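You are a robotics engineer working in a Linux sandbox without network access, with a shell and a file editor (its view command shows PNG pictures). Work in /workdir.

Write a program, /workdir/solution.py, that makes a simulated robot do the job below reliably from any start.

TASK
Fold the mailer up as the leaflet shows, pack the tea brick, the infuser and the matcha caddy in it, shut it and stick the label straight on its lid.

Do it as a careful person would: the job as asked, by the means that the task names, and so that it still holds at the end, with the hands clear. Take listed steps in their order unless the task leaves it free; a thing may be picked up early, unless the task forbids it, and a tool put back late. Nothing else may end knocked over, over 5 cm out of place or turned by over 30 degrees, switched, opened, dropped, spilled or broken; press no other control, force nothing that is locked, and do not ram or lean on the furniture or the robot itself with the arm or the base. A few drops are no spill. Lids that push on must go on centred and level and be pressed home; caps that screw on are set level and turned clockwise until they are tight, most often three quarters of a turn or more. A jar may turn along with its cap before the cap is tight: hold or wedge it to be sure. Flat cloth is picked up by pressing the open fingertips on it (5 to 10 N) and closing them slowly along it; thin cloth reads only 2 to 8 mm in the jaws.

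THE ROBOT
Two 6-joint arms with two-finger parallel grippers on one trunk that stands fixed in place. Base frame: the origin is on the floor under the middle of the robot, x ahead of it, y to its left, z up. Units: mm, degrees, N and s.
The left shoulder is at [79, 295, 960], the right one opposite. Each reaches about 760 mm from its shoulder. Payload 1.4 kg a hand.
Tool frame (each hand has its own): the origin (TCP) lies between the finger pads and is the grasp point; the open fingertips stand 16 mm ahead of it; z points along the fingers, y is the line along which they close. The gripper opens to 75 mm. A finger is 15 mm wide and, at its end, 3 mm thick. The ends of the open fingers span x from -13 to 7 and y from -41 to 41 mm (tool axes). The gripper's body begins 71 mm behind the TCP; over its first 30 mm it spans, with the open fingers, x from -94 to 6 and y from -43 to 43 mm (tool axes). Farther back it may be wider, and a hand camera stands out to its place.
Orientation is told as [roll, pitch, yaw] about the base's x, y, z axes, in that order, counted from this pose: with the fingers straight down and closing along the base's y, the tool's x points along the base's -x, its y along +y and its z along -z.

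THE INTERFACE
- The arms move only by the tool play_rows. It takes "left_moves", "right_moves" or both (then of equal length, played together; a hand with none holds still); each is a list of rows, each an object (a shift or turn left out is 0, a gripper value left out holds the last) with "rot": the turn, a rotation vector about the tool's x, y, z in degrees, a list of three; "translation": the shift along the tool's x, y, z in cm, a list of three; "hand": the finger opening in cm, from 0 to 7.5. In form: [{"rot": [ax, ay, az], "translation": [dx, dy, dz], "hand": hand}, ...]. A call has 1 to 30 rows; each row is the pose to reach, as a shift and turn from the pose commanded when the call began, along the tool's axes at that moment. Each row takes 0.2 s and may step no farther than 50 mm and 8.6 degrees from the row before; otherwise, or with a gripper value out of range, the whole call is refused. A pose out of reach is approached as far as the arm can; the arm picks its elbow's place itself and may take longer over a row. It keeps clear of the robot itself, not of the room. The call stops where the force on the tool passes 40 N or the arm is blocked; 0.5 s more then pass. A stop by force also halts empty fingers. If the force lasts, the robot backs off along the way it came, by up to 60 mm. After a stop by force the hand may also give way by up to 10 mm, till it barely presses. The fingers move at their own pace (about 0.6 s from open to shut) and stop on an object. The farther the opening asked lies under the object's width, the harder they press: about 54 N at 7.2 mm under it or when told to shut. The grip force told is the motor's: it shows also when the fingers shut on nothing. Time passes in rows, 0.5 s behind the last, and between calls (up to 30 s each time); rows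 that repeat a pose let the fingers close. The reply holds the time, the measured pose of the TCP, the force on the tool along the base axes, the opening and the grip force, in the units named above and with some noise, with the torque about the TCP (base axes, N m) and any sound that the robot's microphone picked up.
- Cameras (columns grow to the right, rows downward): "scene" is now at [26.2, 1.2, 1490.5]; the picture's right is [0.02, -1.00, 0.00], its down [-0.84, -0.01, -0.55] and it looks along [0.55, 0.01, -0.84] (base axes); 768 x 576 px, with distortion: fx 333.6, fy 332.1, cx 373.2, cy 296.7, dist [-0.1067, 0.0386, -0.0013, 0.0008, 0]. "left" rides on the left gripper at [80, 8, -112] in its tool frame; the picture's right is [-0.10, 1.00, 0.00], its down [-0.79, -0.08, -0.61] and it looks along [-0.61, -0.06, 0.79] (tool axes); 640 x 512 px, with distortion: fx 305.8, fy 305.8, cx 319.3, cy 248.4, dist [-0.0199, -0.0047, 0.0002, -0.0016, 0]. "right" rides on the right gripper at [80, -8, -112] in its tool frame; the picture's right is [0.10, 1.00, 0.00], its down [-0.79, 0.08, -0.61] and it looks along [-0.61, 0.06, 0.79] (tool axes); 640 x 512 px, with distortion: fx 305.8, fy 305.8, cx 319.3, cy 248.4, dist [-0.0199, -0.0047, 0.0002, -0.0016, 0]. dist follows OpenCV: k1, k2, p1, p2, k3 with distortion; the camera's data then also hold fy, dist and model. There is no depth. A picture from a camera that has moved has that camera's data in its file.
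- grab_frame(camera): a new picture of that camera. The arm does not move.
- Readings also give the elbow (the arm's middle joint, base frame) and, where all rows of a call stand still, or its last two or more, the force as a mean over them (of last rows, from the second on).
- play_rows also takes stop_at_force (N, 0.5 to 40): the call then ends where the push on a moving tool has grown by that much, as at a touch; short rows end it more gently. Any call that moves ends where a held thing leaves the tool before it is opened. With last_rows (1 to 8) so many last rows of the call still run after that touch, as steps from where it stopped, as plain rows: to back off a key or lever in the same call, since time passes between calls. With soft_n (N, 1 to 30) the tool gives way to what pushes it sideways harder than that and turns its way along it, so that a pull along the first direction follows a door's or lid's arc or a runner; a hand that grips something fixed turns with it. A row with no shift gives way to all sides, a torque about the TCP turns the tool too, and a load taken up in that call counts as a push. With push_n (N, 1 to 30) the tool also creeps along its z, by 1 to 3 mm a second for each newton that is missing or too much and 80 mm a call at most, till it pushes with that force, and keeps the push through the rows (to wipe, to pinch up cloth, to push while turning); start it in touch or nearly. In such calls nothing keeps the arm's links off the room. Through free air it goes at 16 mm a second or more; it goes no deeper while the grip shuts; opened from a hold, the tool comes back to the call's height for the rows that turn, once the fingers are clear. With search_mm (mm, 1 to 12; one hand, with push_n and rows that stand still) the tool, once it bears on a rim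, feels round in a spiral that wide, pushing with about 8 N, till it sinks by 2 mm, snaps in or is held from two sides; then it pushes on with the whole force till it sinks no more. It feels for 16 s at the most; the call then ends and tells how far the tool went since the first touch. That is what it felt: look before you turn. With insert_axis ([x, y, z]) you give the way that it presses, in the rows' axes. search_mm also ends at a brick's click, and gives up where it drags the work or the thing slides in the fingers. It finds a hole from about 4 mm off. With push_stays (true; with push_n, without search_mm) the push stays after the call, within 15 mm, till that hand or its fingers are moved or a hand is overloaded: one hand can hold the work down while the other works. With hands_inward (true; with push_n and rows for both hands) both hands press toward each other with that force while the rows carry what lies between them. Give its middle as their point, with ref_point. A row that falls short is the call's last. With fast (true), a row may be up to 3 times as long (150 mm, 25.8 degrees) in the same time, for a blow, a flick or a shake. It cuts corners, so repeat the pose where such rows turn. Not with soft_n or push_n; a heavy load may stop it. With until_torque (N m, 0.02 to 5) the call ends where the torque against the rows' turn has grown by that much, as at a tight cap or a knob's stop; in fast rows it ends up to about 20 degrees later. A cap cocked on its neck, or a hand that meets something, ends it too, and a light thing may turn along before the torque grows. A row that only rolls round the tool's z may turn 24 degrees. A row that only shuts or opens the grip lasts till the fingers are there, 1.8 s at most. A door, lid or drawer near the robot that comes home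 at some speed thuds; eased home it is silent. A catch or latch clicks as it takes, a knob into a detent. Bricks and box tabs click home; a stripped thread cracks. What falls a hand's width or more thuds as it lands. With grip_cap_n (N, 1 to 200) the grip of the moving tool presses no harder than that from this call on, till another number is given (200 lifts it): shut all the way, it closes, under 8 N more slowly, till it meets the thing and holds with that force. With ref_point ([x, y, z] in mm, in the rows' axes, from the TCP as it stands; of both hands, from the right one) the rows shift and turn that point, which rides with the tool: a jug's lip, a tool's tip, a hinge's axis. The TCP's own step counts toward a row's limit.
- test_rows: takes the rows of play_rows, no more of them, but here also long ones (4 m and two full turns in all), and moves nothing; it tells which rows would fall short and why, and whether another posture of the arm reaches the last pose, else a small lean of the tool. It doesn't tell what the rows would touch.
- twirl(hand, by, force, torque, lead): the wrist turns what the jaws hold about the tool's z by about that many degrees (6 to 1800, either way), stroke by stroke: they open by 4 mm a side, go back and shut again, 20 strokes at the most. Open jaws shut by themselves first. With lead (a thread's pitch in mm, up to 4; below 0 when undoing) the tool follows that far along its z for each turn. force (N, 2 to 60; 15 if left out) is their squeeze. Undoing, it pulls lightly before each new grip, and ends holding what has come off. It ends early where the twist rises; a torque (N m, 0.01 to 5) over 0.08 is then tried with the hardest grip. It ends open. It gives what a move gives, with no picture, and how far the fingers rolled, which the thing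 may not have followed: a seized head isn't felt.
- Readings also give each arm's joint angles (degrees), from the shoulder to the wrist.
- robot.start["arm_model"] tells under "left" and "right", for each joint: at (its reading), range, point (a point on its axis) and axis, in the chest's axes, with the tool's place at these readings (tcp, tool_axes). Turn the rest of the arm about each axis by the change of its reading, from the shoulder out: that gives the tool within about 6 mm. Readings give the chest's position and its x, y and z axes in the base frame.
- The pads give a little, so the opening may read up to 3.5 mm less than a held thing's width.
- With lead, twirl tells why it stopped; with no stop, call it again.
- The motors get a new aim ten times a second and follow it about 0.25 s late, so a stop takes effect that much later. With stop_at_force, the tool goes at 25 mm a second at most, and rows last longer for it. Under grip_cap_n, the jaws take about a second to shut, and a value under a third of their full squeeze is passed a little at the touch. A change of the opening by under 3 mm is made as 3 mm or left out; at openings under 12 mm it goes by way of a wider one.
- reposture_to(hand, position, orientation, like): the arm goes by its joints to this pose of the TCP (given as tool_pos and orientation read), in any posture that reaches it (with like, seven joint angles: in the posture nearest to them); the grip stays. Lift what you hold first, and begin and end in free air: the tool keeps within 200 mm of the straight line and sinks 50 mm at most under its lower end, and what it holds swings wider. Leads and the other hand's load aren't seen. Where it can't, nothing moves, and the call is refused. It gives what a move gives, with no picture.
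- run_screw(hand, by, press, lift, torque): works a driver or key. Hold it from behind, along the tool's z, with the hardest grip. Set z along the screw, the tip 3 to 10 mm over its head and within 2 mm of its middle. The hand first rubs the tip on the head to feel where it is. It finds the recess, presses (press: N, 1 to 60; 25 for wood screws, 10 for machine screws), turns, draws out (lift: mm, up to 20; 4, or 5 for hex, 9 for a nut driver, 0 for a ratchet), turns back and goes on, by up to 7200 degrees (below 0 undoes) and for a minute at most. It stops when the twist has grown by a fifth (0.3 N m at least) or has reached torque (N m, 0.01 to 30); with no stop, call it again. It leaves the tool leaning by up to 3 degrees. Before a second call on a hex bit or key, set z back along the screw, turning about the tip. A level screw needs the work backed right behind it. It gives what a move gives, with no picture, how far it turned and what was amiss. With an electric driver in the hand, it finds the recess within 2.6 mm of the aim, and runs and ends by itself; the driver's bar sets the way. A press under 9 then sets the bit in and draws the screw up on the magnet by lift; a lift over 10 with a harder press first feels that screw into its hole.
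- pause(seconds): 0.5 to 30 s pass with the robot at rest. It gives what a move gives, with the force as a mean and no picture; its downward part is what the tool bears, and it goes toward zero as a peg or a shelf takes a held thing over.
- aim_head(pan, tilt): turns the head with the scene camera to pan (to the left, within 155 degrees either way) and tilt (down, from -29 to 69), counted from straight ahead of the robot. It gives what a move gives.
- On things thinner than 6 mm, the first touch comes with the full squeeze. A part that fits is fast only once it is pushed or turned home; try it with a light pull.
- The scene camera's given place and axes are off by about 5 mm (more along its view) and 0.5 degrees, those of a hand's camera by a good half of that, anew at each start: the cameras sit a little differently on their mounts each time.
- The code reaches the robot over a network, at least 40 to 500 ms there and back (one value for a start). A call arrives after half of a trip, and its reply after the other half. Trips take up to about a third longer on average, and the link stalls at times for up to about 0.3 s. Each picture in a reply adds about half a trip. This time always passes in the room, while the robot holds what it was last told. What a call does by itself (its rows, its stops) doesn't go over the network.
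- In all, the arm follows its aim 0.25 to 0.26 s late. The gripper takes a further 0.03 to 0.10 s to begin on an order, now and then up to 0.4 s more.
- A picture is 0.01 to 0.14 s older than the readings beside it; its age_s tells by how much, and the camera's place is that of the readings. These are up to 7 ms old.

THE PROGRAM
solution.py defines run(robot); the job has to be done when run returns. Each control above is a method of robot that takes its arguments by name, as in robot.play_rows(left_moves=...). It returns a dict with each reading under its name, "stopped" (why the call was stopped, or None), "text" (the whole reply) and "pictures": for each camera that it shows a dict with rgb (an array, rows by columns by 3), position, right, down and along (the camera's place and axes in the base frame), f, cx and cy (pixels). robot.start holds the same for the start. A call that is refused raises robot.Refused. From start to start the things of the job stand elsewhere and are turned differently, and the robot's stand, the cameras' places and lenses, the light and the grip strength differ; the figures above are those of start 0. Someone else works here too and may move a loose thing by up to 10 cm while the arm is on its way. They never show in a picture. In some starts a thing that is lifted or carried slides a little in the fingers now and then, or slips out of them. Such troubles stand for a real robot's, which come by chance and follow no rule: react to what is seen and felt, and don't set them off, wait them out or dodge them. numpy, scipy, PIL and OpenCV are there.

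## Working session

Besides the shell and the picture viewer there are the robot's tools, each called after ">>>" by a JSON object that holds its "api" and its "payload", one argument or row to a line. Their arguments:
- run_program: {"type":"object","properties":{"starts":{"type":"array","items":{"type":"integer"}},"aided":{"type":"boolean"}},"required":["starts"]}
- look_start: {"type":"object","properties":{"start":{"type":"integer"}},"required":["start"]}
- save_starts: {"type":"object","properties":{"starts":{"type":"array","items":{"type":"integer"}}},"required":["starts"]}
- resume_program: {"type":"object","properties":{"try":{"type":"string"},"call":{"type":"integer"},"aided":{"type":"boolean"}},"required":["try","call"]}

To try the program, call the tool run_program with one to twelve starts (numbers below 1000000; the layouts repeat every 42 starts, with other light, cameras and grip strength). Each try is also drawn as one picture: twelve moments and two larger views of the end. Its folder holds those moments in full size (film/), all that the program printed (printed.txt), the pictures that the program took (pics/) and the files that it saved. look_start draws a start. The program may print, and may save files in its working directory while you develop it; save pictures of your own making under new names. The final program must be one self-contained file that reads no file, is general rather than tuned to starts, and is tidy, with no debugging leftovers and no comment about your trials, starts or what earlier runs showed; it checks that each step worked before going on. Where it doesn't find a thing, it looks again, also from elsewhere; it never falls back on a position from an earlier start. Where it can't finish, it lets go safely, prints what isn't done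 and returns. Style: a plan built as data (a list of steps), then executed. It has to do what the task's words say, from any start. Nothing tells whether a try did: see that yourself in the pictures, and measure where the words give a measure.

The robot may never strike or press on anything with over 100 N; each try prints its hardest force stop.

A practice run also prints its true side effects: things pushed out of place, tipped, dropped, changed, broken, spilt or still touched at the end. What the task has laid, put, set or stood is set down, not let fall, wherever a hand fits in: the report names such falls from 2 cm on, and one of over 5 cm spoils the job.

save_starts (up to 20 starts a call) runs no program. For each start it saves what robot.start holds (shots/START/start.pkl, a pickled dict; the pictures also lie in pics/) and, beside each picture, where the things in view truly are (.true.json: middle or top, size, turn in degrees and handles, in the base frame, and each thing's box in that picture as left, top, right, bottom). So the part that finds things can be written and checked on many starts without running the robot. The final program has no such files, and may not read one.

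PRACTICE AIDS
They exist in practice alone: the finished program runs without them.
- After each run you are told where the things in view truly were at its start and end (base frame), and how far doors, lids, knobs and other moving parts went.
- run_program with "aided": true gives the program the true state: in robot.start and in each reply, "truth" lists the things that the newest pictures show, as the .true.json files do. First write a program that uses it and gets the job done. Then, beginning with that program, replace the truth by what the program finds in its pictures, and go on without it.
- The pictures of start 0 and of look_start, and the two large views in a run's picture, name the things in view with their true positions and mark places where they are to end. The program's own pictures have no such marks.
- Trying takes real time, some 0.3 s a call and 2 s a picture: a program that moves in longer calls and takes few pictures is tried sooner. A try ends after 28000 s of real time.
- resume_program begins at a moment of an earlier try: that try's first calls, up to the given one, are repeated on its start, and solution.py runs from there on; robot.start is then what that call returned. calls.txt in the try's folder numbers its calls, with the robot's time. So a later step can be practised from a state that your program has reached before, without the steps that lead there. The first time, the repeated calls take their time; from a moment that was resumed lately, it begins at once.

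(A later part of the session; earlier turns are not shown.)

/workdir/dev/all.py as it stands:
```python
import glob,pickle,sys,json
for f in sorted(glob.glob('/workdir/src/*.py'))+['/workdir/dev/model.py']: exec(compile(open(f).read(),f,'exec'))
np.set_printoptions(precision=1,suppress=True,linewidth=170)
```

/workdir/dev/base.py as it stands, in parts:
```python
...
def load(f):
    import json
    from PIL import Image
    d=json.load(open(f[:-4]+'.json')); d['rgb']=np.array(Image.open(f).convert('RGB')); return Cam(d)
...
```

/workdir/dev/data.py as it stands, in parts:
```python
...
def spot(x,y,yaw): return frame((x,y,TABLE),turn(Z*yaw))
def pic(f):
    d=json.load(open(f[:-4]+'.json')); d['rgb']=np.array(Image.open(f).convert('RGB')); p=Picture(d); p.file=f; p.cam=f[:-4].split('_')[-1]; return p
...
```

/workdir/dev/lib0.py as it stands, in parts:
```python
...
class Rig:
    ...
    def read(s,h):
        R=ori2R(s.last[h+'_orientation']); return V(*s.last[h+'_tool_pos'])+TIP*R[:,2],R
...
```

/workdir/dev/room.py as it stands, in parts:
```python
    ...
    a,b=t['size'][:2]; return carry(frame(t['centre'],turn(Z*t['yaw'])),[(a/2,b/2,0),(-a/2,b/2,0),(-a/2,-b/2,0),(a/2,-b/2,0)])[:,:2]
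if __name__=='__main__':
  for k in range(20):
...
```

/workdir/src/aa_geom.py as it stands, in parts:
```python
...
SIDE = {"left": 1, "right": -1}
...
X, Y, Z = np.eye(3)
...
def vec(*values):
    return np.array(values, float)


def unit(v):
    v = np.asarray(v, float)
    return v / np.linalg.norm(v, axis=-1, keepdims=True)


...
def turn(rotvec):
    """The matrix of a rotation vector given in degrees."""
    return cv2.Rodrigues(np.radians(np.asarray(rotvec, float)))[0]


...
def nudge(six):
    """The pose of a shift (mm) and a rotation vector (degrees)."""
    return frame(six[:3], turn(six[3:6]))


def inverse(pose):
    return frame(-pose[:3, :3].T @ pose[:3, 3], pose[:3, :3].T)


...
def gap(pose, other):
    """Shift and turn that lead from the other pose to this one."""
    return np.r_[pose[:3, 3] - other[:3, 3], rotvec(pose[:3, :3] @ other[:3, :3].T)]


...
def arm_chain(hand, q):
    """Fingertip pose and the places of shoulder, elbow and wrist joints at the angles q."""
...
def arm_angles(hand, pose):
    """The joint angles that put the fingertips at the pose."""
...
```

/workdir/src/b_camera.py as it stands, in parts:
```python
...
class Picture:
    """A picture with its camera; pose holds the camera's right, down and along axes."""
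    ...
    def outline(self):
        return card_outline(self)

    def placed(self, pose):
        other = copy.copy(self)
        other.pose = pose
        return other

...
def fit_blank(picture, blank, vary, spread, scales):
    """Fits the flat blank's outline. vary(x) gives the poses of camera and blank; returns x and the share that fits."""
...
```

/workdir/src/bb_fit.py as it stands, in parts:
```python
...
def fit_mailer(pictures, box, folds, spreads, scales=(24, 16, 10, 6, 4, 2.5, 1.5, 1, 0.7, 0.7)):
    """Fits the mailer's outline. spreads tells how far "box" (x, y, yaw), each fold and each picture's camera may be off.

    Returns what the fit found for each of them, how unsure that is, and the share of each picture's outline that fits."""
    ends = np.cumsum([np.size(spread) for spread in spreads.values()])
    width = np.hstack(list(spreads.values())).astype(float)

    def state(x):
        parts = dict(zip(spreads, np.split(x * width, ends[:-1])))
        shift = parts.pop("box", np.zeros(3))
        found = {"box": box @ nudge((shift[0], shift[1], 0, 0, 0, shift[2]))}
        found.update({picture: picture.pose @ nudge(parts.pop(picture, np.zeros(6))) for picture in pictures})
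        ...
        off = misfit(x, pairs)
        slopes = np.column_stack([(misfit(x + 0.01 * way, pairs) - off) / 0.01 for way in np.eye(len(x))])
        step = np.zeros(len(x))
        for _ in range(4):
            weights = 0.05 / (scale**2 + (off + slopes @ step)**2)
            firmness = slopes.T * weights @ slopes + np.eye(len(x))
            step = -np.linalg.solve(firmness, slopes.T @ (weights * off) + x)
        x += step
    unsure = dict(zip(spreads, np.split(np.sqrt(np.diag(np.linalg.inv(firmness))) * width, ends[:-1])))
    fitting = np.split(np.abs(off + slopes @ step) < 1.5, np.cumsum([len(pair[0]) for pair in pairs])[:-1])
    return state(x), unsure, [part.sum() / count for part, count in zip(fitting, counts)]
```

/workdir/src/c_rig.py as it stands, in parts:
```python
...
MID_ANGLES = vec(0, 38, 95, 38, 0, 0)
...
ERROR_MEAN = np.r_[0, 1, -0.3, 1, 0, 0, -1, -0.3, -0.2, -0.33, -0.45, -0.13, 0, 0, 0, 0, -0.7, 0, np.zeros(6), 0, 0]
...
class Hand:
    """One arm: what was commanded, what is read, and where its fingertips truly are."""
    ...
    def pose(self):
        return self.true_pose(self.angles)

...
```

>>> {"api": "run_program", "payload": {
  "starts": [1,0,5,12],
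  "aided": true
}}

```text
start 1: the program ran to its end; ended at 192 s after 115 calls; force stops 0; side effects: none; picture: runs/063_start1/film.png
truly, at the start (base frame, mm): mailer middle [392.0, -33.0, 741.0], turned -89.0 degrees; tea brick middle [466.0, 345.0, 755.0], turned -75.0 degrees; mailer inside top [396.0, -33.0, 743.0], turned -89.0 degrees; infuser middle [546.0, 365.0, 757.0], turned -79.0 degrees; matcha caddy middle [386.0, 338.0, 757.0], turned -79.0 degrees; label middle [458.0, -340.0, 815.0], turned -92.0 degrees; label feeder middle [498.0, -341.0, 777.0], turned -92.0 degrees; mailer right inner wall middle [396.0, -215.0, 741.0], turned to 0.0 degrees (shut 90.0, open 0.0); mailer right wall top middle [395.0, -185.0, 741.0], turned to 0.0 degrees (shut 90.0, open 0.0); order tray middle [470.0, 349.0, 744.0], turned -79.0 degrees; mailer right front ear middle [313.0, -149.0, 741.0], turned to -0.0 degrees (shut 90.0, open 0.0); mailer right outer wall middle [395.0, -154.0, 741.0], turned to -0.0 degrees (shut 90.0, open 0.0); mailer right back ear middle [476.0, -146.0, 741.0], turned to 0.0 degrees (shut 90.0, open 0.0); mailer front wall middle [309.0, -35.0, 741.0], turned to 0.0 degrees (shut 90.0, open 0.0)
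truly, at the end (base frame, mm): mailer middle [392.0, -33.0, 741.0], turned -89.0 degrees; tea brick middle [466.0, 345.0, 755.0], turned -75.0 degrees; mailer inside top [396.0, -33.0, 743.0], turned -89.0 degrees; infuser middle [546.0, 365.0, 757.0], turned -79.0 degrees; matcha caddy middle [386.0, 338.0, 757.0], turned -79.0 degrees; label middle [458.0, -340.0, 815.0], turned -92.0 degrees; label feeder middle [498.0, -341.0, 777.0], turned -92.0 degrees; order tray middle [470.0, 349.0, 744.0], turned -79.0 degrees; mailer right inner wall middle [396.0, -215.0, 741.0], turned to 0.0 degrees (shut 90.0, open 0.0); mailer right wall top middle [395.0, -185.0, 741.0], turned to 0.0 degrees (shut 90.0, open 0.0); mailer left inner wall middle [388.0, 149.0, 741.0], turned to 0.0 degrees (shut 90.0, open 0.0); mailer right outer wall middle [395.0, -154.0, 741.0], turned to -0.0 degrees (shut 90.0, open 0.0); mailer left wall top middle [388.0, 119.0, 741.0], turned to 0.0 degrees (shut 90.0, open 0.0); mailer right front ear middle [313.0, -149.0, 741.0], turned to -0.0 degrees (shut 90.0, open 0.0); mailer right back ear middle [476.0, -146.0, 741.0], turned to 0.0 degrees (shut 90.0, open 0.0); mailer left outer wall middle [389.0, 88.0, 741.0], turned to -0.0 degrees (shut 90.0, open 0.0)
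truly, parts that move: mailer right inner wall turns from 90 (shut) to 0 (open) degrees: 0 at the start, 0 to 0 on the way, 0 at the end; mailer right wall top turns from 90 (shut) to 0 (open) degrees: 0 at the start, 0 to 0 on the way, 0 at the end; mailer right front ear turns from 90 (shut) to 0 (open) degrees: -0 at the start, -0 to -0 on the way, -0 at the end; mailer right outer wall turns from 90 (shut) to 0 (open) degrees: -0 at the start, -0 to -0 on the way, -0 at the end; mailer right back ear turns from 90 (shut) to 0 (open) degrees: 0 at the start, 0 to 0 on the way, 0 at the end; mailer front wall turns from 90 (shut) to 0 (open) degrees: 0 at the start, 0 to 0 on the way, 0 at the end; mailer left inner wall turns from 90 (shut) to 0 (open) degrees: 0 at the start, 0 to 0 on the way, 0 at the end; mailer left wall top turns from 90 (shut) to 0 (open) degrees: 0 at the start, 0 to 0 on the way, 0 at the end

start 0: the program ran to its end; ended at 180 s after 93 calls; force stops 0; side effects: none; picture: runs/063_start0/film.png
truly, at the start (base frame, mm): mailer middle [475.0, 54.0, 741.0], turned -97.0 degrees; tea brick middle [488.0, 349.0, 755.0], turned -79.0 degrees; mailer inside top [479.0, 53.0, 743.0], turned -97.0 degrees; infuser middle [569.0, 364.0, 757.0], turned -83.0 degrees; matcha caddy middle [407.0, 348.0, 757.0], turned -83.0 degrees; label middle [472.0, -301.0, 815.0], turned -129.0 degrees; mailer right front ear middle [380.0, -50.0, 741.0], turned to -0.0 degrees (shut 90.0, open 0.0); mailer front wall middle [393.0, 63.0, 741.0], turned to 0.0 degrees (shut 90.0, open 0.0); mailer left front ear middle [407.0, 177.0, 741.0], turned to -0.0 degrees (shut 90.0, open 0.0); mailer right outer wall middle [460.0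, -67.0, 741.0], turned to -0.0 degrees (shut 90.0, open 0.0); mailer right wall top middle [457.0, -97.0, 741.0], turned to 0.0 degrees (shut 90.0, open 0.0); mailer right inner wall middle [453.0, -127.0, 741.0], turned to 0.0 degrees (shut 90.0, open 0.0); mailer left wall top middle [493.0, 204.0, 741.0], turned to 0.0 degrees (shut 90.0, open 0.0); mailer left inner wall middle [496.0, 234.0, 741.0], turned to 0.0 degrees (shut 90.0, open 0.0); mailer left outer wall middle [489.0, 174.0, 741.0], turned to -0.0 degrees (shut 90.0, open 0.0); order tray middle [492.0, 354.0, 744.0], turned -83.0 degrees
truly, at the end (base frame, mm): mailer middle [475.0, 54.0, 741.0], turned -97.0 degrees; tea brick middle [488.0, 349.0, 755.0], turned -79.0 degrees; mailer inside top [479.0, 53.0, 743.0], turned -97.0 degrees; infuser middle [569.0, 364.0, 757.0], turned -83.0 degrees; matcha caddy middle [407.0, 348.0, 757.0], turned -83.0 degrees; label middle [472.0, -301.0, 815.0], turned -129.0 degrees; label feeder middle [503.0, -326.0, 777.0], turned -129.0 degrees; order tray middle [492.0, 354.0, 744.0], turned -83.0 degrees; mailer left inner wall middle [496.0, 234.0, 741.0], turned to 0.0 degrees (shut 90.0, open 0.0); mailer left front ear middle [407.0, 177.0, 741.0], turned to -0.0 degrees (shut 90.0, open 0.0); mailer left wall top middle [493.0, 204.0, 741.0], turned to 0.0 degrees (shut 90.0, open 0.0); mailer right inner wall middle [453.0, -127.0, 741.0], turned to 0.0 degrees (shut 90.0, open 0.0); mailer left outer wall middle [489.0, 174.0, 741.0], turned to -0.0 degrees (shut 90.0, open 0.0); mailer right wall top middle [457.0, -97.0, 741.0], turned to 0.0 degrees (shut 90.0, open 0.0); mailer right outer wall middle [460.0, -67.0, 741.0], turned to -0.0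 degrees (shut 90.0, open 0.0); mailer right front ear middle [380.0, -50.0, 741.0], turned to -0.0 degrees (shut 90.0, open 0.0)
truly, parts that move: mailer right front ear turns from 90 (shut) to 0 (open) degrees: -0 at the start, -0 to -0 on the way, -0 at the end; mailer front wall turns from 90 (shut) to 0 (open) degrees: 0 at the start, 0 to 0 on the way, 0 at the end; mailer left front ear turns from 90 (shut) to 0 (open) degrees: -0 at the start, -0 to -0 on the way, -0 at the end; mailer right outer wall turns from 90 (shut) to 0 (open) degrees: -0 at the start, -0 to -0 on the way, -0 at the end; mailer right wall top turns from 90 (shut) to 0 (open) degrees: 0 at the start, 0 to 0 on the way, 0 at the end; mailer right inner wall turns from 90 (shut) to 0 (open) degrees: 0 at the start, 0 to 0 on the way, 0 at the end; mailer left wall top turns from 90 (shut) to 0 (open) degrees: 0 at the start, 0 to 0 on the way, 0 at the end; mailer left inner wall turns from 90 (shut) to 0 (open) degrees: 0 at the start, 0 to 0 on the way, 0 at the end

start 5: the program ran to its end; ended at 154 s after 100 calls; force stops 0; side effects: none; picture: runs/063_start5/film.png
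truly, at the start (base frame, mm): mailer middle [302.0, 72.0, 741.0], turned -120.0 degrees; tea brick middle [383.0, 369.0, 755.0], turned -99.0 degrees; mailer inside top [305.0, 70.0, 743.0], turned -120.0 degrees; infuser middle [465.0, 354.0, 757.0], turned -103.0 degrees; matcha caddy middle [307.0, 396.0, 757.0], turned -103.0 degrees; label middle [368.0, -267.0, 815.0], turned -126.0 degrees; mailer right outer wall middle [241.0, -32.0, 741.0], turned to -0.0 degrees (shut 90.0, open 0.0); mailer right wall top middle [225.0, -59.0, 741.0], turned to 0.0 degrees (shut 90.0, open 0.0); mailer right back ear middle [315.0, -68.0, 741.0], turned to 0.0 degrees (shut 90.0, open 0.0); order tray middle [389.0, 372.0, 744.0], turned -103.0 degrees; mailer right inner wall middle [210.0, -85.0, 741.0], turned to 0.0 degrees (shut 90.0, open 0.0); mailer right front ear middle [174.0, 15.0, 741.0], turned to -0.0 degrees (shut 90.0, open 0.0); mailer back wall middle [374.0, 30.0, 741.0], turned to -0.0 degrees (shut 90.0, open 0.0); mailer front wall middle [231.0, 114.0, 741.0], turned to 0.0 degrees (shut 90.0, open 0.0); mailer right lid wing middle [393.0, -99.0, 741.0], turned to 0.0 degrees (shut 90.0, open 0.0); mailer left front ear middle [289.0, 212.0, 741.0], turned to -0.0 degrees (shut 90.0, open 0.0)
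truly, at the end (base frame, mm): mailer middle [302.0, 72.0, 741.0], turned -120.0 degrees; tea brick middle [383.0, 369.0, 755.0], turned -99.0 degrees; mailer inside top [305.0, 70.0, 743.0], turned -120.0 degrees; infuser middle [465.0, 354.0, 757.0], turned -103.0 degrees; matcha caddy middle [307.0, 396.0, 757.0], turned -103.0 degrees; label middle [368.0, -267.0, 815.0], turned -126.0 degrees; order tray middle [389.0, 372.0, 744.0], turned -103.0 degrees; mailer left inner wall middle [394.0, 229.0, 741.0], turned to 0.0 degrees (shut 90.0, open 0.0); mailer left wall top middle [379.0, 203.0, 741.0], turned to 0.0 degrees (shut 90.0, open 0.0); mailer left front ear middle [289.0, 212.0, 741.0], turned to -0.0 degrees (shut 90.0, open 0.0); mailer right outer wall middle [241.0, -32.0, 741.0], turned to -0.0 degrees (shut 90.0, open 0.0); mailer right wall top middle [225.0, -59.0, 741.0], turned to 0.0 degrees (shut 90.0, open 0.0); mailer right back ear middle [315.0, -68.0, 741.0], turned to 0.0 degrees (shut 90.0, open 0.0); mailer right inner wall middle [210.0, -85.0, 741.0], turned to 0.0 degrees (shut 90.0, open 0.0); mailer left outer wall middle [363.0, 177.0, 741.0], turned to -0.0 degrees (shut 90.0, open 0.0); mailer right front ear middle [174.0, 15.0, 741.0], turned to -0.0 degrees (shut 90.0, open 0.0)
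truly, parts that move: mailer right outer wall turns from 90 (shut) to 0 (open) degrees: -0 at the start, -0 to -0 on the way, -0 at the end; mailer right wall top turns from 90 (shut) to 0 (open) degrees: 0 at the start, 0 to 0 on the way, 0 at the end; mailer right back ear turns from 90 (shut) to 0 (open) degrees: 0 at the start, 0 to 0 on the way, 0 at the end; mailer right inner wall turns from 90 (shut) to 0 (open) degrees: 0 at the start, 0 to 0 on the way, 0 at the end; mailer right front ear turns from 90 (shut) to 0 (open) degrees: -0 at the start, -0 to -0 on the way, -0 at the end; mailer back wall turns from 90 (shut) to 0 (open) degrees: -0 at the start, -0 to -0 on the way, -0 at the end; mailer front wall turns from 90 (shut) to 0 (open) degrees: 0 at the start, 0 to 0 on the way, 0 at the end; mailer right lid wing turns from 90 (shut) to 0 (open) degrees: 0 at the start, 0 to 0 on the way, 0 at the end

start 12: the program ran to its end; ended at 0 s after 1 calls; force stops 0; side effects: none; picture: runs/063_start12/film.png
truly, at the start (base frame, mm): mailer middle [367.0, 49.0, 741.0], turned -62.0 degrees; tea brick middle [468.0, 413.0, 755.0], turned 77.0 degrees; mailer inside top [371.0, 51.0, 743.0], turned -62.0 degrees; infuser middle [388.0, 434.0, 757.0], turned 73.0 degrees; matcha caddy middle [542.0, 381.0, 757.0], turned 73.0 degrees; label middle [388.0, -300.0, 815.0], turned -86.0 degrees; mailer front wall middle [294.0, 10.0, 741.0], turned to 0.0 degrees (shut 90.0, open 0.0); mailer left front ear middle [241.0, 111.0, 741.0], turned to -0.0 degrees (shut 90.0, open 0.0); mailer right front ear middle [348.0, -91.0, 741.0], turned to -0.0 degrees (shut 90.0, open 0.0); mailer left outer wall middle [310.0, 156.0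, 741.0], turned to -0.0 degrees (shut 90.0, open 0.0); mailer right outer wall middle [424.0, -58.0, 741.0], turned to -0.0 degrees (shut 90.0, open 0.0); mailer left wall top middle [296.0, 183.0, 741.0], turned to 0.0 degrees (shut 90.0, open 0.0); mailer right wall top middle [438.0, -86.0, 741.0], turned to 0.0 degrees (shut 90.0, open 0.0); mailer back wall middle [441.0, 88.0, 741.0], turned to -0.0 degrees (shut 90.0, open 0.0); mailer left inner wall middle [282.0, 210.0, 741.0], turned to 0.0 degrees (shut 90.0, open 0.0); mailer right inner wall middle [452.0, -112.0, 741.0], turned to 0.0 degrees (shut 90.0, open 0.0)
truly, at the end (base frame, mm): mailer middle [367.0, 49.0, 741.0], turned -62.0 degrees; tea brick middle [468.0, 413.0, 755.0], turned 77.0 degrees; mailer inside top [371.0, 51.0, 743.0], turned -62.0 degrees; infuser middle [388.0, 434.0, 757.0], turned 73.0 degrees; matcha caddy middle [542.0, 381.0, 757.0], turned 73.0 degrees; label middle [388.0, -300.0, 815.0], turned -86.0 degrees; mailer front wall middle [294.0, 10.0, 741.0], turned to 0.0 degrees (shut 90.0, open 0.0); mailer left front ear middle [241.0, 111.0, 741.0], turned to -0.0 degrees (shut 90.0, open 0.0); mailer right front ear middle [348.0, -91.0, 741.0], turned to -0.0 degrees (shut 90.0, open 0.0); mailer left outer wall middle [310.0, 156.0, 741.0], turned to -0.0 degrees (shut 90.0, open 0.0); mailer right outer wall middle [424.0, -58.0, 741.0], turned to -0.0 degrees (shut 90.0, open 0.0); mailer left wall top middle [296.0, 183.0, 741.0], turned to 0.0 degrees (shut 90.0, open 0.0); mailer right wall top middle [438.0, -86.0, 741.0], turned to 0.0 degrees (shut 90.0, open 0.0); mailer back wall middle [441.0, 88.0, 741.0], turned to -0.0 degrees (shut 90.0, open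 0.0); mailer left inner wall middle [282.0, 210.0, 741.0], turned to 0.0 degrees (shut 90.0, open 0.0); mailer right inner wall middle [452.0, -112.0, 741.0], turned to 0.0 degrees (shut 90.0, open 0.0)
truly, parts that move: mailer front wall turns from 90 (shut) to 0 (open) degrees: 0 at the start, 0 to 0 on the way, 0 at the end; mailer left front ear turns from 90 (shut) to 0 (open) degrees: -0 at the start, -0 to -0 on the way, -0 at the end; mailer right front ear turns from 90 (shut) to 0 (open) degrees: -0 at the start, -0 to -0 on the way, -0 at the end; mailer left outer wall turns from 90 (shut) to 0 (open) degrees: -0 at the start, -0 to -0 on the way, -0 at the end; mailer right outer wall turns from 90 (shut) to 0 (open) degrees: -0 at the start, -0 to -0 on the way, -0 at the end; mailer left wall top turns from 90 (shut) to 0 (open) degrees: 0 at the start, 0 to 0 on the way, 0 at the end; mailer right wall top turns from 90 (shut) to 0 (open) degrees: 0 at the start, 0 to 0 on the way, 0 at the end; mailer back wall turns from 90 (shut) to 0 (open) degrees: -0 at the start, -0 to -0 on the way, -0 at the end
```

```bash
cd /workdir && sh dev/l
```

```text
== runs/063_start0
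skip left 22
skip left 6
skip left 25
left 5 the left hand cannot reach [535. 150. 889.]
skip right 3
right 22 the right hand cannot reach [ 556. -145.  911.]
skip right 2
skip right 6
skip right 7
skip right 25
skip right 0
right 5 the right hand cannot reach [534. -37. 887.]
93 end  (475, 54, 741, -7, 0)
== runs/063_start1
skip left 25
115 end  (392, -33, 741, 1, 0)
== runs/063_start12
Traceback (most recent call last):
  File "solution.py", line 991, in f
    r=getattr(s._r,name)(**k); s.n+=1
Refused: 7.51 is not a number from 0 to 7.5

== runs/063_start5
   NOTE 11 ["left hand out of reach, approached as far as the arm can: row 10 (row 10: the arm would meet the robot's body; short by 15.0 mm and 0.0 degrees)"]
left 14 a pose is out of reach
   NOTE 30 ["left hand out of reach, approached as far as the arm can: row 15 (row 15: the arm would meet the robot's body; short by 4.0 mm and 2.0 degrees)"]
skip left 9
skip left 12
   NOTE 83 ["right hand out of reach, approached as far as the arm can: row 13 (row 13: the arm would meet the robot's body; short by 5.0 mm and 3.0 degrees)"]
   NOTE 87 ['right hand out of reach, approached as far as the arm can: row 14 (row 14: joint 4 at its end (1 is at the shoulder); short by 5.0 mm and 3.0 degrees)']
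   NOTE 89 ['right hand out of reach, approached as far as the arm can: row 1 (row 1: joint 4 at its end (1 is at the shoulder); short by 42.0 mm and 1.0 degrees)']
right 1 a pose is out of reach
   NOTE 90 ['right hand out of reach, approached as far as the arm can: row 1 (row 1: joint 4 at its end (1 is at the shoulder); short by 46.0 mm and 1.0 degrees)']
right 16 a pose is out of reach
   NOTE 91 ['right hand out of reach, approached as far as the arm can: row 1 (row 1: joint 4 at its end (1 is at the shoulder); short by 46.0 mm and 2.0 degrees)']
right 0 a pose is out of reach
   NOTE 92 ['right hand out of reach, approached as far as the arm can: row 1 (row 1: joint 4 at its end (1 is at the shoulder); short by 43.0 mm and 1.0 degrees)']
right 15 a pose is out of reach
   NOTE 93 ['right hand out of reach, approached as far as the arm can: row 1 (row 1: joint 4 at its end (1 is at the shoulder); short by 46.0 mm and 1.0 degrees)']
right 27 a pose is out of reach
   NOTE 94 ['right hand out of reach, approached as far as the arm can: row 1 (row 1: joint 4 at its end (1 is at the shoulder); short by 45.0 mm and 2.0 degrees)']
right 26 a pose is out of reach
   NOTE 95 ['right hand out of reach, approached as far as the arm can: row 1 (row 1: joint 4 at its end (1 is at the shoulder); short by 44.0 mm and 1.0 degrees)']
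right 9 a pose is out of reach
   NOTE 96 ['right hand out of reach, approached as far as the arm can: row 1 (row 1: joint 4 at its end (1 is at the shoulder); short by 45.0 mm and 1.0 degrees)']
right 8 a pose is out of reach
   NOTE 97 ['right hand out of reach, approached as far as the arm can: row 1 (row 1: joint 4 at its end (1 is at the shoulder); short by 45.0 mm and 2.0 degrees)']
right 12 a pose is out of reach
   NOTE 98 ['right hand out of reach, approached as far as the arm can: row 1 (row 1: joint 4 at its end (1 is at the shoulder); short by 47.0 mm and 2.0 degrees)']
right 11 a pose is out of reach
   NOTE 99 ['right hand out of reach, approached as far as the arm can: row 1 (row 1: joint 4 at its end (1 is at the shoulder); short by 42.0 mm and 1.0 degrees)']
right 5 a pose is out of reach
   NOTE 100 ['right hand out of reach, approached as far as the arm can: row 7 (row 7: joint 4 at its end (1 is at the shoulder); short by 26.0 mm and 6.0 degrees)']
Traceback (most recent call last):
  File "solution.py", line 691, in park
    self.rig.move({hand: [At(frame((380, s * max(300, 290 + s * self.box[1, 3]), 890), lean(-25, s * 10, s * 20)))]
    ~~~~~~~~~~~~~^^^^^^^^^^^^^^^^^^^^^^^^^^^^^^^^^^^^^^^^^^^^^^^^^^^^^^^^^^^^^^^^^^^^^^^^^^^^^^^^^^^^^^^^^^^^^^^^^^
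  File "solution.py", line 573, in move
    self.play({name: some[first:first + 30] for name, some in rows.items()}, options)
    ~~~~~~~~~^^^^^^^^^^^^^^^^^^^^^^^^^^^^^^^^^^^^^^^^^^^^^^^^^^^^^^^^^^^^^^^^^^^^^^^^
  File "solution.py", line 607, in play
    raise Trouble("a pose is out of reach")
<run_path>.Trouble: a pose is out of reach
```

```bash
cd /workdir && cat > dev/t16.py <<'E'
exec(open('/workdir/dev/data.py').read())
def P(d): p=Picture.__new__(Picture); p.__dict__.update(d); return p
out=[]
for s in (0,1):
    W=pickle.load(open(f'/workdir/runs/063_start{s}/wide.pkl','rb')); B=W['B']
    for v in W['views']:
        p=P(v['pic']); x,sh=fit_blank(p,B,lambda x:(p.pose@nudge(x),B),vec(10,10,10,4,4,4),(30,20,12,8,5,3,2,1,.7,.5,.5))
        c=p.pose@nudge(x); q=p.placed(c); r,u,s2=fit_mailer([q],B,{},{q:vec(10,10,10,4,4,4)},(1,.7,.7))
        out.append(dict(s=s,h=v['h'],k=v['k'],H=v['H'],cam=c,cam2=r[q],sh=sh,u=u[q],n=len(p.outline[0]),B=B,p=v['pic']))
        print(s,v['h'],v['k'],v['H']['angles'].round(),x,f'{sh:.2f}',len(p.outline[0]),gap(r[q],c),u[q][:3].max().round(1))
pickle.dump(out,open('/tmp/wide.pkl','wb'))
E
python3 dev/t16.py | awk 'NR%3==0'
```

```text
0 left 19 [  8.  25.  91.  56. -26.  96.] [-2.1 -3.2 -4.3 -2.3  2.  -5.5] 0.55 1179 [-0.4  2.2 -3.2 -0.4  0.   0.1] 1.2
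0 left 3 [-23.  49.  60.  66. -10.  22.] [ 9.4  5.5 -6.   2.4  0.8 -5.1] 0.67 1352 [ 0.2  0.1 -0.1 -0.   0.  -0. ] 0.9
0 left 4 [-24.  34. 103.   8. -23.  29.] [ 7.4 -1.8 -8.1  1.7  1.  -5.3] 0.65 1336 [ 1.   3.4 -1.  -0.4  0.1 -0.2] 0.6
0 left 18 [  2.  29.  89.  55. -30.  89.] [-2.  -3.  -8.4 -2.   2.2 -5.8] 0.54 1571 [-0.6  2.  -3.2 -0.4 -0.   0.1] 0.8
0 left 1 [-24.  26. 115.   1.  -5. -22.] [ 9.9  7.5  3.   3.1  2.5 -3.1] 0.65 1275 [-0.5 -0.2  0.2  0.  -0.   0. ] 0.7
0 left 15 [-23.  30. 108.  15.  11. -21.] [ 6.   5.   4.5  3.6  2.  -2.4] 0.69 1055 [-1.5  0.3 -0.2 -0.1 -0.1  0.1] 0.7
0 left 9 [-35.  18. 151. -39.  -8.  51.] [  1.  -12.1  -6.5   0.5  -0.4  -4.8] 0.62 1174 [-1.2  2.  -0.5 -0.1 -0.  -0. ] 0.9
0 left 11 [  1.  70.  36.  72. -55.   1.] [  5.8  -0.3  -5.8   4.8   6.  -11.4] 0.60 1315 [ 0.4  1.4  0.4 -0.1  0.1 -0. ] 0.5
0 right 19 [  8.  23.  94.  47.  23. -78.] [-3.7  3.6 -3.6  1.3  0.3 -1. ] 0.50 1366 [-1.1 -2.3 -3.2  0.4 -0.1 -0.1] 1.3
0 right 10 [ 9. 54. 82. 20. 47. 20.] [-2.1  0.9  2.1 -1.  -0.6 -1.3] 0.84 1057 [ 1.5 -1.  -3.4  0.4 -0.2  0.1] 1.0
0 right 23 [12. 42. 90.  2. 51. -5.] [ 1.1 -0.8  0.3 -0.2 -1.  -1.9] 0.50 1234 [-3.3 -2.8 -0.6  0.2 -0.2 -0.1] 3.1
0 right 1 [37. 36. 99.  8. -2. 32.] [ 0.9 -2.1  1.7 -0.9 -0.1 -1.8] 0.81 988 [-0.2 -0.9  0.1  0.   0.   0.1] 1.5
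0 right 27 [ 23.  14. 112.  26.  10. -19.] [ 1.6  0.2 -0.7  0.4 -0.7 -1.8] 0.64 1318 [-1.  -1.6 -3.1  0.4 -0.2 -0.1] 0.9
0 right 8 [ 37.  41.  87.  31.  24. -49.] [-6.1  3.6 -2.1  1.3  0.6 -1.5] 0.87 671 [-1.7 -0.4 -1.9  0.3 -0.2 -0.2] 0.9
1 left 24 [-45.  10. 131. -24.  15.  23.] [ 15.  -11.6  -4.    2.4  -2.1   1.1] 0.32 1280 [ 0.3 -0.5 -0.   0.   0.  -0. ] 3.6
1 left 20 [ -5.  -4. 127.  30.  -7.  13.] [7.4 5.6 0.7 2.8 0.3 0.8] 0.71 879 [-1.2  1.8 -3.3 -0.3 -0.2  0.1] 1.5
1 left 22 [ -6.  37.  81.  56. -40.  62.] [12.7  4.4 -4.   1.8 -0.5 -1.9] 0.62 1326 [-0.5  3.2 -2.4 -0.4  0.   0.1] 0.7
1 left 4 [-41.  30. 111.  -0. -13.  15.] [16.2 -2.3 -4.5  3.  -0.5  0.5] 0.58 1304 [-0.4  2.3 -0.1 -0.2  0.   0.2] 0.6
1 left 6 [-33.  49.  55.  77. -14.  57.] [15.3  1.3 -9.   2.4 -1.9 -1. ] 0.87 1328 [-0.3  1.2 -0.6 -0.2  0.   0.1] 0.6
1 left 7 [-34.  46.  80.  39. -28.  72.] [11.8 -5.5 -9.8  1.2 -2.1 -1.9] 0.82 826 [ 0.3 -0.3 -0.   0.   0.  -0. ] 0.8
1 left 0 [-48.  41.  74.  57.   7. -47.] [12.3  5.5  4.4  1.3  1.7  3.5] 0.75 1614 [-0.3 -0.1 -0.   0.  -0.   0. ] 0.6
1 left 26 [-51.  42.  81.  31.  12. -48.] [16.   2.4  5.5  1.4  1.   3.6] 0.57 1578 [-0.8  1.   0.4 -0.1  0.  -0.2] 1.1
1 left 12 [-32.  25. 144. -44.   5. -42.] [13.3 -1.   8.3  1.7  1.6  2.7] 0.45 1697 [-1.4 -0.1 -0.2  0.  -0.1  0.1] 0.3
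1 right 24 [ 36.   2. 141. -27.  -6. -28.] [-0.3  0.2  3.3 -0.  -0.3 -2.2] 0.41 981 [-0.6  0.1 -0.2  0.  -0.  -0.1] 4.2
1 right 20 [ -9.  -2. 126.  32.  13. -26.] [ 0.7 -0.6 -0.7 -0.7 -0.7 -1.2] 0.64 992 [-1.2 -1.5 -4.   0.4 -0.2 -0.1] 1.4
1 right 22 [ -3.  38.  78.  65.  40. -73.] [-3.6  0.4 -1.2 -0.6 -0.3 -1.4] 0.57 1436 [-0.2 -3.1 -2.6  0.4  0.1 -0.1] 0.7
1 right 4 [ 33.  22. 123.  -3.  17. -21.] [-5.6 -0.5  1.9 -0.4  0.2 -1.7] 0.62 1248 [-0. -0. -0.  0.  0. -0.] 0.7
1 right 6 [ 26.  42.  71.  71.  14. -65.] [-5.2 -0.9  0.  -0.2  0.2 -1.1] 0.86 1318 [-0.5 -1.3 -0.5  0.2 -0.  -0.1] 0.5
1 right 7 [ 27.  40.  89.  40.  30. -80.] [-5.7 -2.  -2.5 -0.1  0.2 -1.3] 0.72 947 [ 1.2  0.2  0.1 -0.   0.1  0.2] 2.4
1 right 16 [ 11.  24. 123.  17.  49. -72.] [-5.3  0.1 -0.2 -0.5  0.1 -1.9] 0.91 1020 [-0.1 -0.4 -0.3  0.1  0.  -0. ] 0.5
1 right 27 [ 13.  -8. 136.  27.  15. -29.] [-0.9 -0.1  2.5 -0.5 -0.3 -1.5] 0.65 1239 [-1.1 -1.6 -2.8  0.3 -0.1 -0.1] 1.0
1 right 8 [ 33.  20. 123.  19.  25. -53.] [-6.   0.9  0.9  0.1  0.7 -1.6] 0.81 732 [-0.5 -0.6 -0.9  0.2 -0.  -0.1] 1.1
1 right 5 [ 25.  32.  95.  38.  27. -61.] [-8.5 -0.3 -1.1  0.   0.5 -1.3] 0.77 951 [-1.1 -1.  -0.6  0.2 -0.1 -0.1] 2.6
```

```bash
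cd /workdir && python3 - <<'E'
import re
s=open('src/bb_fit.py').read()
s=s.replace('''    unsure = dict(zip(spreads, np.split(np.sqrt(np.diag(np.linalg.inv(firmness))) * width, ends[:-1])))
''','''    scatter = np.linalg.inv(firmness) * np.outer(width, width)
    unsure = {key: scatter[a:b, a:b] for key, a, b in zip(spreads, np.r_[0, ends], ends)}
''').replace("how unsure that is","its covariance")
open('src/bb_fit.py','w').write(s)
E
sed -i 's/u\[q\]\[:3\].max().round(1)/s2/; s/sh=sh,u/sh=s2[0],u/; s/(1,.7,.7))/(2,1,.7,.7,.5))/' dev/t16.py; python3 dev/t16.py > /tmp/o.txt
cat > dev/t17.py <<'E'
exec(open('/workdir/dev/data.py').read())
np.set_printoptions(precision=2)
D=pickle.load(open('/tmp/wide.pkl','rb'))
def tw(p,P,A): return np.array([np.r_[np.cross(x,p-P)*np.pi/180,x] for x in A]).T
def tr(A): return np.array([np.r_[x,0,0,0] for x in A]).T
sets={}
for d in D:
    if d['sh']<.55: continue
    h=d['h']; H=d['H']; q=d['q']=H['angles']; T=d['cam2']@inverse(H['mount']); qt=arm_angles(h,T); qm=(q+qt)/2
    pose,(sh,el,cu,wr,mo)=arm_chain(h,qm); p=d['p']=pose[:3,3]; d['R']=pose[:3,:3]; ac=turn(Z*qm[0])[:,1]
    d['A']=A=[Z,ac,ac,ac,unit(mo-wr),pose[:3,2]]; d['P']=P=[vec(60,300*SIDE[h],920),sh,el,cu,wr,wr]
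    d['J']=np.hstack([tw(p,P[i],[A[i]]) for i in range(6)]); d['y']=gap(T,arm_chain(h,q)[0])
    M=np.column_stack([gap(d['cam2']@nudge(.01*w)@inverse(H['mount']),T)/.01 for w in np.eye(6)])
    d['C']=M@d['u']@M.T; d['dq']=q-(MID_ANGLES-20*SIDE[h]*np.eye(6)[0])
    ms=[((sh+el)/2,1.2,1),((el+cu)/2,.9,2),((cu+wr)/2,.45,3),(wr,.4,4),(wr+60*pose[:3,2],.9,5)]
    d['g']=np.array([sum(np.cross(c-P[i],-Z*9.8*m/1000)@A[i] for c,m,k in ms if k>=i) for i in range(6)])
    sets.setdefault((d['s'],h),[]).append(d)
F=dict(off=(lambda d:d['J'],3),camt=(lambda d:tr(d['R'].T),2.5),camr=(lambda d:tw(d['p'],d['p']+d['R']@[80,0,-128],d['R'].T),.3),
 blank=(lambda d:np.c_[tr(np.eye(3)),tw(d['p'],d['B'][:3,3],np.eye(3)[2:])],.3),
 gain=(lambda d:d['J']*d['dq']/50,1),quad=(lambda d:d['J']*(d['dq']/50)**2,.5),
 sag=(lambda d:d['J']*d['g']*[1,.2,.2,1,1,1],.7),play=(lambda d:d['J']*np.tanh(d['g']/.05),.2),fric=(lambda d:d['J']*d['H']['way'],.15),
 baset=(lambda d:tr(np.eye(3)),8),baser=(lambda d:tw(d['p'],d['P'][0],np.eye(3)),.7),
 link=(lambda d:tr([unit(d['P'][i+1]-d['P'][i]) for i in (1,2,3)]+[turn(Z*d['q'][0])[:,0],d['A'][1]]),3),
 tilt=(lambda d:np.hstack([tw(d['p'],d['P'][i],[unit(d['P'][i]-d['P'][i-1]),np.cross(d['A'][i],unit(d['P'][i]-d['P'][i-1]))]) for i in (1,2,3,4)]),.3))
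def test(names,show=False):
    o=[]
    for (s,h),L in sets.items():
        X=np.array([np.hstack([F[n][0](d)*F[n][1] for n in names]) for d in L]); Y=np.array([d['y'] for d in L]); W=np.array([np.linalg.inv(d['C']+np.diag(np.repeat([.4,.08],3)**2)) for d in L]); E=[]
        H=np.einsum('nij,nil,nlk->njk',X,W,X); b=np.einsum('nij,nil,nl->nj',X,W,Y)
        for i in range(len(L)):
            w=np.linalg.solve(H.sum(0)-H[i]+np.eye(X.shape[2]),b.sum(0)-b[i]); E.append(Y[i]-X[i]@w)
        E=np.array(E); o+=[np.sqrt((E[:,:3]**2).mean()),np.sqrt((E[:,3:]**2).mean())]
        if show:
            k=0; print(s,h,len(L),end=' ')
            for n in names:
                m=F[n][0](L[0]).shape[1]
                if n in show: print(n,w[k:k+m]*F[n][1],end=' ')
                k+=m
            print()
    return np.array(o)
if __name__=='__main__':
  cur=['off','camt','camr','blank']; print(test(cur))
  for it in range(5):
    R={n:test(cur+[n]) for n in F if n not in cur}; sc={n:round(float(r[::2].mean()+4*r[1::2].mean()),2) for n,r in R.items()}; n=min(sc,key=sc.get); cur.append(n); print(sc); print(n,R[n])
  test(cur[:8],['off','camt']+cur[4:8])
E
python3 dev/t17.py
```

```text
[5.51 0.95 1.87 0.3  2.06 0.25 1.8  0.32]
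{'gain': 4.79, 'quad': 4.74, 'sag': 4.77, 'play': 5.15, 'fric': 4.36, 'baset': 4.6, 'baser': 4.37, 'link': 4.89, 'tilt': 4.54}
fric [4.7  0.94 1.66 0.32 1.84 0.3  1.68 0.35]
{'gain': 4.47, 'quad': 4.44, 'sag': 4.38, 'play': 4.62, 'baset': 4.25, 'baser': 4.02, 'link': 4.51, 'tilt': 4.29}
baser [4.5  0.9  1.58 0.26 1.77 0.23 1.55 0.28]
{'gain': 4.17, 'quad': 4.07, 'sag': 4.07, 'play': 4.26, 'baset': 3.87, 'link': 4.24, 'tilt': 4.04}
baset [4.83 0.89 1.6  0.27 1.07 0.19 1.47 0.27]
{'gain': 3.83, 'quad': 3.92, 'sag': 3.78, 'play': 4.12, 'link': 3.87, 'tilt': 3.87}
sag [4.83 0.91 1.53 0.24 0.95 0.18 1.37 0.27]
{'gain': 3.81, 'quad': 3.79, 'play': 4.03, 'link': 3.84, 'tilt': 3.79}
quad [4.9  0.93 1.47 0.24 0.91 0.19 1.38 0.27]
0 left 24 off [ 0.57  0.9   0.91  3.88 -2.03 -3.19] camt [-0.62  1.84 -2.66] fric [-0.12  0.    0.   -0.01  0.03 -0.02] baser [ 0.12 -1.83  0.03] baset [20.22  3.09 -2.97] sag [ 0.    0.17  0.09  0.21  0.84 -0.  ] 
0 right 20 off [ 0.18  0.53 -0.08  0.75 -1.15 -0.76] camt [ 1.88  1.99 -1.29] fric [-0.12 -0.03 -0.   -0.    0.   -0.1 ] baser [ 0.14 -1.23  0.01] baset [ 4.45  2.49 -3.4 ] sag [ 0.    0.11  0.54  0.18  0.9  -0.  ] 
1 left 27 off [-0.42 -0.07  0.29  4.11  1.05  0.78] camt [ 1.58  3.28 -3.13] fric [-0.11 -0.03  0.   -0.01  0.01 -0.05] baser [ 0.1  -0.97 -0.02] baset [20.02 -0.92 -4.69] sag [0.   0.3  0.2  0.34 0.9  0.  ] 
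1 right 28 off [-0.4   0.83 -0.05  0.62  0.05 -1.5 ] camt [0.28 0.97 0.91] fric [-0.09  0.   -0.   -0.    0.05 -0.07] baser [ 0.11 -1.32 -0.02] baset [ 3.19  3.79 -1.96] sag [0.   0.12 0.37 0.22 0.94 0.  ] 
```

```bash
cd /workdir && cat > dev/t18.py <<'E'
exec(open('/workdir/dev/data.py').read())
D=[d for d in pickle.load(open('/tmp/wide.pkl','rb')) if d['s'] in (0,1) and 'k' in d]; mount={d['h']:d['H']['mount'] for d in D}
print({(d['s'],d['h']):d['H']['mount'][:3,3] for d in D})
for run,s in (('063_start5',5),('004_start9',9),('004_start16',16)):
    m=[t for f in glob.glob(f'/workdir/shots/{s}/pics/*.true.json') for t in (lambda j:j if isinstance(j,list) else j['things'])(json.load(open(f))) if t['name']=='mailer'][0]; B=spot(*m['centre'][:2],m['yaw']+90)
    for f in sorted(glob.glob(f'/workdir/runs/{run}/pics/*t.png')):
        p=pic(f); h=p.cam; H=Hand.__new__(Hand); H.name=h; H.error=ERROR_MEAN.copy(); H.mount=mount[h]; H.angles=arm_angles(h,p.pose@inverse(mount[h])); H.way=np.zeros(6); p.pose=H.camera
        if len(p.outline[0])<300: continue
        x,sh=fit_blank(p,B,lambda x:(p.pose@nudge(x),B),vec(10,10,10,4,4,4),(30,20,12,8,5,3,2,1))
        c=p.pose@nudge(x); q=p.placed(c)
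        try: r,u,s2=fit_mailer([q],B,{},{q:vec(10,10,10,4,4,4)},(2,1,.7,.7,.5))
        except Exception: continue
        D.append(dict(s=s,h=h,H=H.__dict__,cam2=r[q],sh=s2[0],u=u[q],B=B,f=f))
pickle.dump(D,open('/tmp/wide.pkl','wb'))
E
python3 dev/t18.py; cat > dev/t19.py <<'E'
exec(open('/workdir/dev/t17.py').read().split("def test")[0])
def test(names,show=False,drop=False):
    o=[]
    for (s,h),L in sets.items():
        X=np.array([np.hstack([F[n][0](d)*F[n][1] for n in names]) for d in L]); Y=np.array([d['y'] for d in L]); W=np.array([np.linalg.inv(d['C']+np.diag(np.repeat([.3,.06],3)**2)) for d in L]); E=[]
        H=np.einsum('nij,nil,nlk->njk',X,W,X); b=np.einsum('nij,nil,nl->nj',X,W,Y); k=np.ones(len(L))
        for it in range(15):
            w=np.linalg.solve(np.tensordot(k,H,1)+np.eye(X.shape[2]),k@b); e=Y-X@w; c=np.einsum('ni,nij,nj->n',e,W,e); k=1/(1+c/15)
        if drop: sets[s,h]=[d for d,x in zip(L,c) if x<40]; print(s,h,len(L),np.sort(c)[[len(c)//2,-4,-3,-2,-1]].round()); continue
        for i in range(len(L)):
            v=np.linalg.solve(H.sum(0)-H[i]+np.eye(X.shape[2]),b.sum(0)-b[i]); e=Y[i]-X[i]@v; E.append(e@W[i]@e)
        o.append(np.mean(E))
        if show:
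            k=0; print(s,h[0],len(L),end=' ')
            for n in names:
                m=F[n][0](L[0]).shape[1]
                if n in show: print(n,(w[k:k+m]*F[n][1]).round(2 if F[n][1]<2 else 1),end=' ')
                k+=m
            print()
    return np.array(o)
sets=dict(sorted(sets.items(),key=lambda t:t[0][::-1]))
test(['off','camt','camr','blank','baset','baser','sag','fric'],drop=True)
if __name__=='__main__':
  cur=['off','camt','camr','blank']; print(test(cur))
  for it in range(6):
    R={n:test(cur+[n]) for n in F if n not in cur}; sc={n:round(float(r.mean()),2) for n,r in R.items()}; n=min(sc,key=sc.get); cur.append(n); print(sc); print(n,R[n])
  test(cur[:8],['off','camt','baset','baser']); test(cur[:8],set(cur[:8])-{'off','camt','baset','baser'})
E
python3 dev/t19.py
```

```text
{(0, 'left'): array([  81.3,    8. , -127.7]), (0, 'right'): array([  79.2,   -7.9, -127.8]), (1, 'left'): array([  82.1,    6.7, -128.4]), (1, 'right'): array([  79.6,   -7.7, -127.9])}
0 left 24 [    8.    35.    67.    81. 22176.]
1 left 27 [ 8. 16. 20. 30. 47.]
5 left 21 [ 7. 14. 17. 28. 74.]
9 left 21 [16. 25. 29. 29. 40.]
16 left 21 [12. 27. 30. 42. 66.]
0 right 20 [11. 21. 22. 65. 83.]
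1 right 28 [ 9. 32. 36. 48. 72.]
5 right 18 [ 10.  18.  28.  32. 348.]
9 right 21 [26. 50. 69. 74. 83.]
16 right 20 [13. 23. 29. 31. 43.]
[148.95  83.09  88.49 104.41  50.68  62.44  55.9   70.43  54.77  31.52]
{'gain': 63.03, 'quad': 86.4, 'sag': 65.88, 'play': 73.27, 'fric': 72.79, 'baset': 56.45, 'baser': 43.46, 'link': 64.33, 'tilt': 70.14}
baser [68.59 51.35 26.47 96.14 41.4  35.01 23.9  27.57 39.05 25.12]
{'gain': 35.45, 'quad': 52.2, 'sag': 37.31, 'play': 42.34, 'fric': 41.13, 'baset': 24.99, 'link': 39.54, 'tilt': 47.03}
baset [22.45 23.05 16.71 32.34 29.09 32.34 21.07 19.28 32.68 20.88]
{'gain': 20.98, 'quad': 25.97, 'sag': 19.56, 'play': 22.99, 'fric': 22.78, 'link': 23.04, 'tilt': 26.37}
sag [17.5  16.89 12.01 20.87 19.48 27.5  17.98 18.76 26.9  17.66]
{'gain': 20.23, 'quad': 20.37, 'play': 19.75, 'fric': 17.29, 'link': 20.68, 'tilt': 20.75}
fric [13.41 13.84 12.01 20.87 19.48 14.82 15.19 18.76 26.9  17.66]
{'gain': 17.61, 'quad': 17.99, 'play': 17.43, 'link': 18.41, 'tilt': 18.36}
play [15.08 14.05 12.26 19.26 19.66 15.4  15.48 19.04 25.65 18.42]
{'gain': 17.56, 'quad': 17.63, 'link': 18.34, 'tilt': 18.46}
gain [14.97 13.86 13.23 19.38 23.   13.42 15.88 17.75 24.52 19.6 ]
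0 l 21 off [ 0.5  0.6  0.9  4.  -1.9 -3.2] camt [-1.   1.9 -3.3] baser [ 0.06 -1.85  0.03] baset [20.1  3.2 -4.4] 
1 l 26 off [-0.4 -0.   0.3  4.1  1.   0.8] camt [ 1.5  3.3 -2.8] baser [ 0.12 -0.98 -0.02] baset [20.  -0.8 -4.3] 
5 l 20 off [ 1.1  0.1  0.8 -3.3 -2.   1.5] camt [-1.2 -2.7  0. ] baser [ 0.33 -1.56  0.06] baset [-11.5  -2.9  -1.4] 
9 l 20 off [-0.5 -0.4  1.3  4.8  0.1  1.1] camt [-0.9 -1.3  2.8] baser [-0.17 -1.   -0.03] baset [23.6  1.7 -4.4] 
16 l 19 off [ 0.3 -1.   0.9  1.7  0.1 -1.8] camt [-2.  -1.7  6.2] baser [ 0.2  -0.72  0.02] baset [ 7.3 -2.2 -3.1] 
0 r 18 off [ 0.3  0.5  0.1  0.7 -1.3 -0.8] camt [ 2.1  1.9 -0.5] baser [ 0.21 -1.23  0.01] baset [ 4.3  1.9 -2. ] 
1 r 26 off [-0.4  0.9 -0.1  0.6  0.1 -1.5] camt [0.2 0.9 1.6] baser [ 0.07 -1.32 -0.02] baset [ 3.1  3.5 -1.3] 
5 r 17 off [ 0.1  0.2  0.2  0.8  0.1 -2.8] camt [ 3.1 -3.4 -3.4] baser [-0.07 -1.17  0.01] baset [ 8.1  1.4 -3.4] 
9 r 16 off [ 0.1 -0.1  0.7  0.3 -1.5 -1.4] camt [-1.   0.7  0.4] baser [ 0.18 -1.38  0.  ] baset [ 2.9  5.6 -3.4] 
16 r 19 off [ 0.3  0.2  1.2 -3.7  0.2 -2.5] camt [-6.9 -0.   7.8] baser [ 0.57 -1.38  0.02] baset [-5.8  1.  -0.5] 
0 l 21 camr [-0.13 -0.32 -0.09] blank [ 0.03  0.   -0.01 -0.15] sag [ 0.    0.28 -0.    0.29  0.7  -0.  ] fric [-0.12  0.    0.   -0.01  0.01 -0.05] 
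1 l 26 camr [-0.37 -0.51 -0.1 ] blank [ 0.03 -0.   -0.01 -0.16] sag [0.   0.28 0.17 0.33 0.91 0.  ] fric [-0.1  -0.03  0.   -0.01  0.01 -0.03] 
5 l 20 camr [-0.13 -0.19  0.1 ] blank [-0.02 -0.   -0.    0.09] sag [ 0.    0.28 -0.07  0.3   0.9   0.  ] fric [0. 0. 0. 0. 0. 0.] 
9 l 20 camr [-0.05 -0.16  0.05] blank [ 0.03  0.   -0.01 -0.17] sag [ 0.    0.25 -0.6   0.75  1.19  0.  ] fric [0. 0. 0. 0. 0. 0.] 
16 l 19 camr [0.14 0.03 0.03] blank [ 0.01 -0.   -0.   -0.03] sag [ 0.    0.28 -0.19  0.65  0.74 -0.  ] fric [0. 0. 0. 0. 0. 0.] 
0 r 18 camr [ 0.17 -0.28 -0.07] blank [ 0.01  0.   -0.    0.02] sag [0.   0.22 0.26 0.31 0.94 0.  ] fric [-0.14 -0.03  0.   -0.   -0.02 -0.09] 
1 r 26 camr [ 0.26 -0.44 -0.04] blank [ 0.    0.   -0.   -0.01] sag [0.   0.11 0.33 0.24 0.96 0.  ] fric [-0.08  0.   -0.   -0.    0.06 -0.06] 
5 r 17 camr [ 0.02 -0.34  0.08] blank [ 0.01  0.   -0.    0.07] sag [ 0.    0.2   0.35  0.21  0.39 -0.  ] fric [0. 0. 0. 0. 0. 0.] 
9 r 16 camr [ 0.02 -0.19 -0.04] blank [ 0.    0.01 -0.   -0.02] sag [0.   0.26 0.18 0.45 0.68 0.  ] fric [0. 0. 0. 0. 0. 0.] 
16 r 19 camr [-0.65 -0.06 -0.03] blank [-0.01  0.   -0.   -0.05] sag [ 0.    0.34  0.17  0.3   1.08 -0.  ] fric [0. 0. 0. 0. 0. 0.] 
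```

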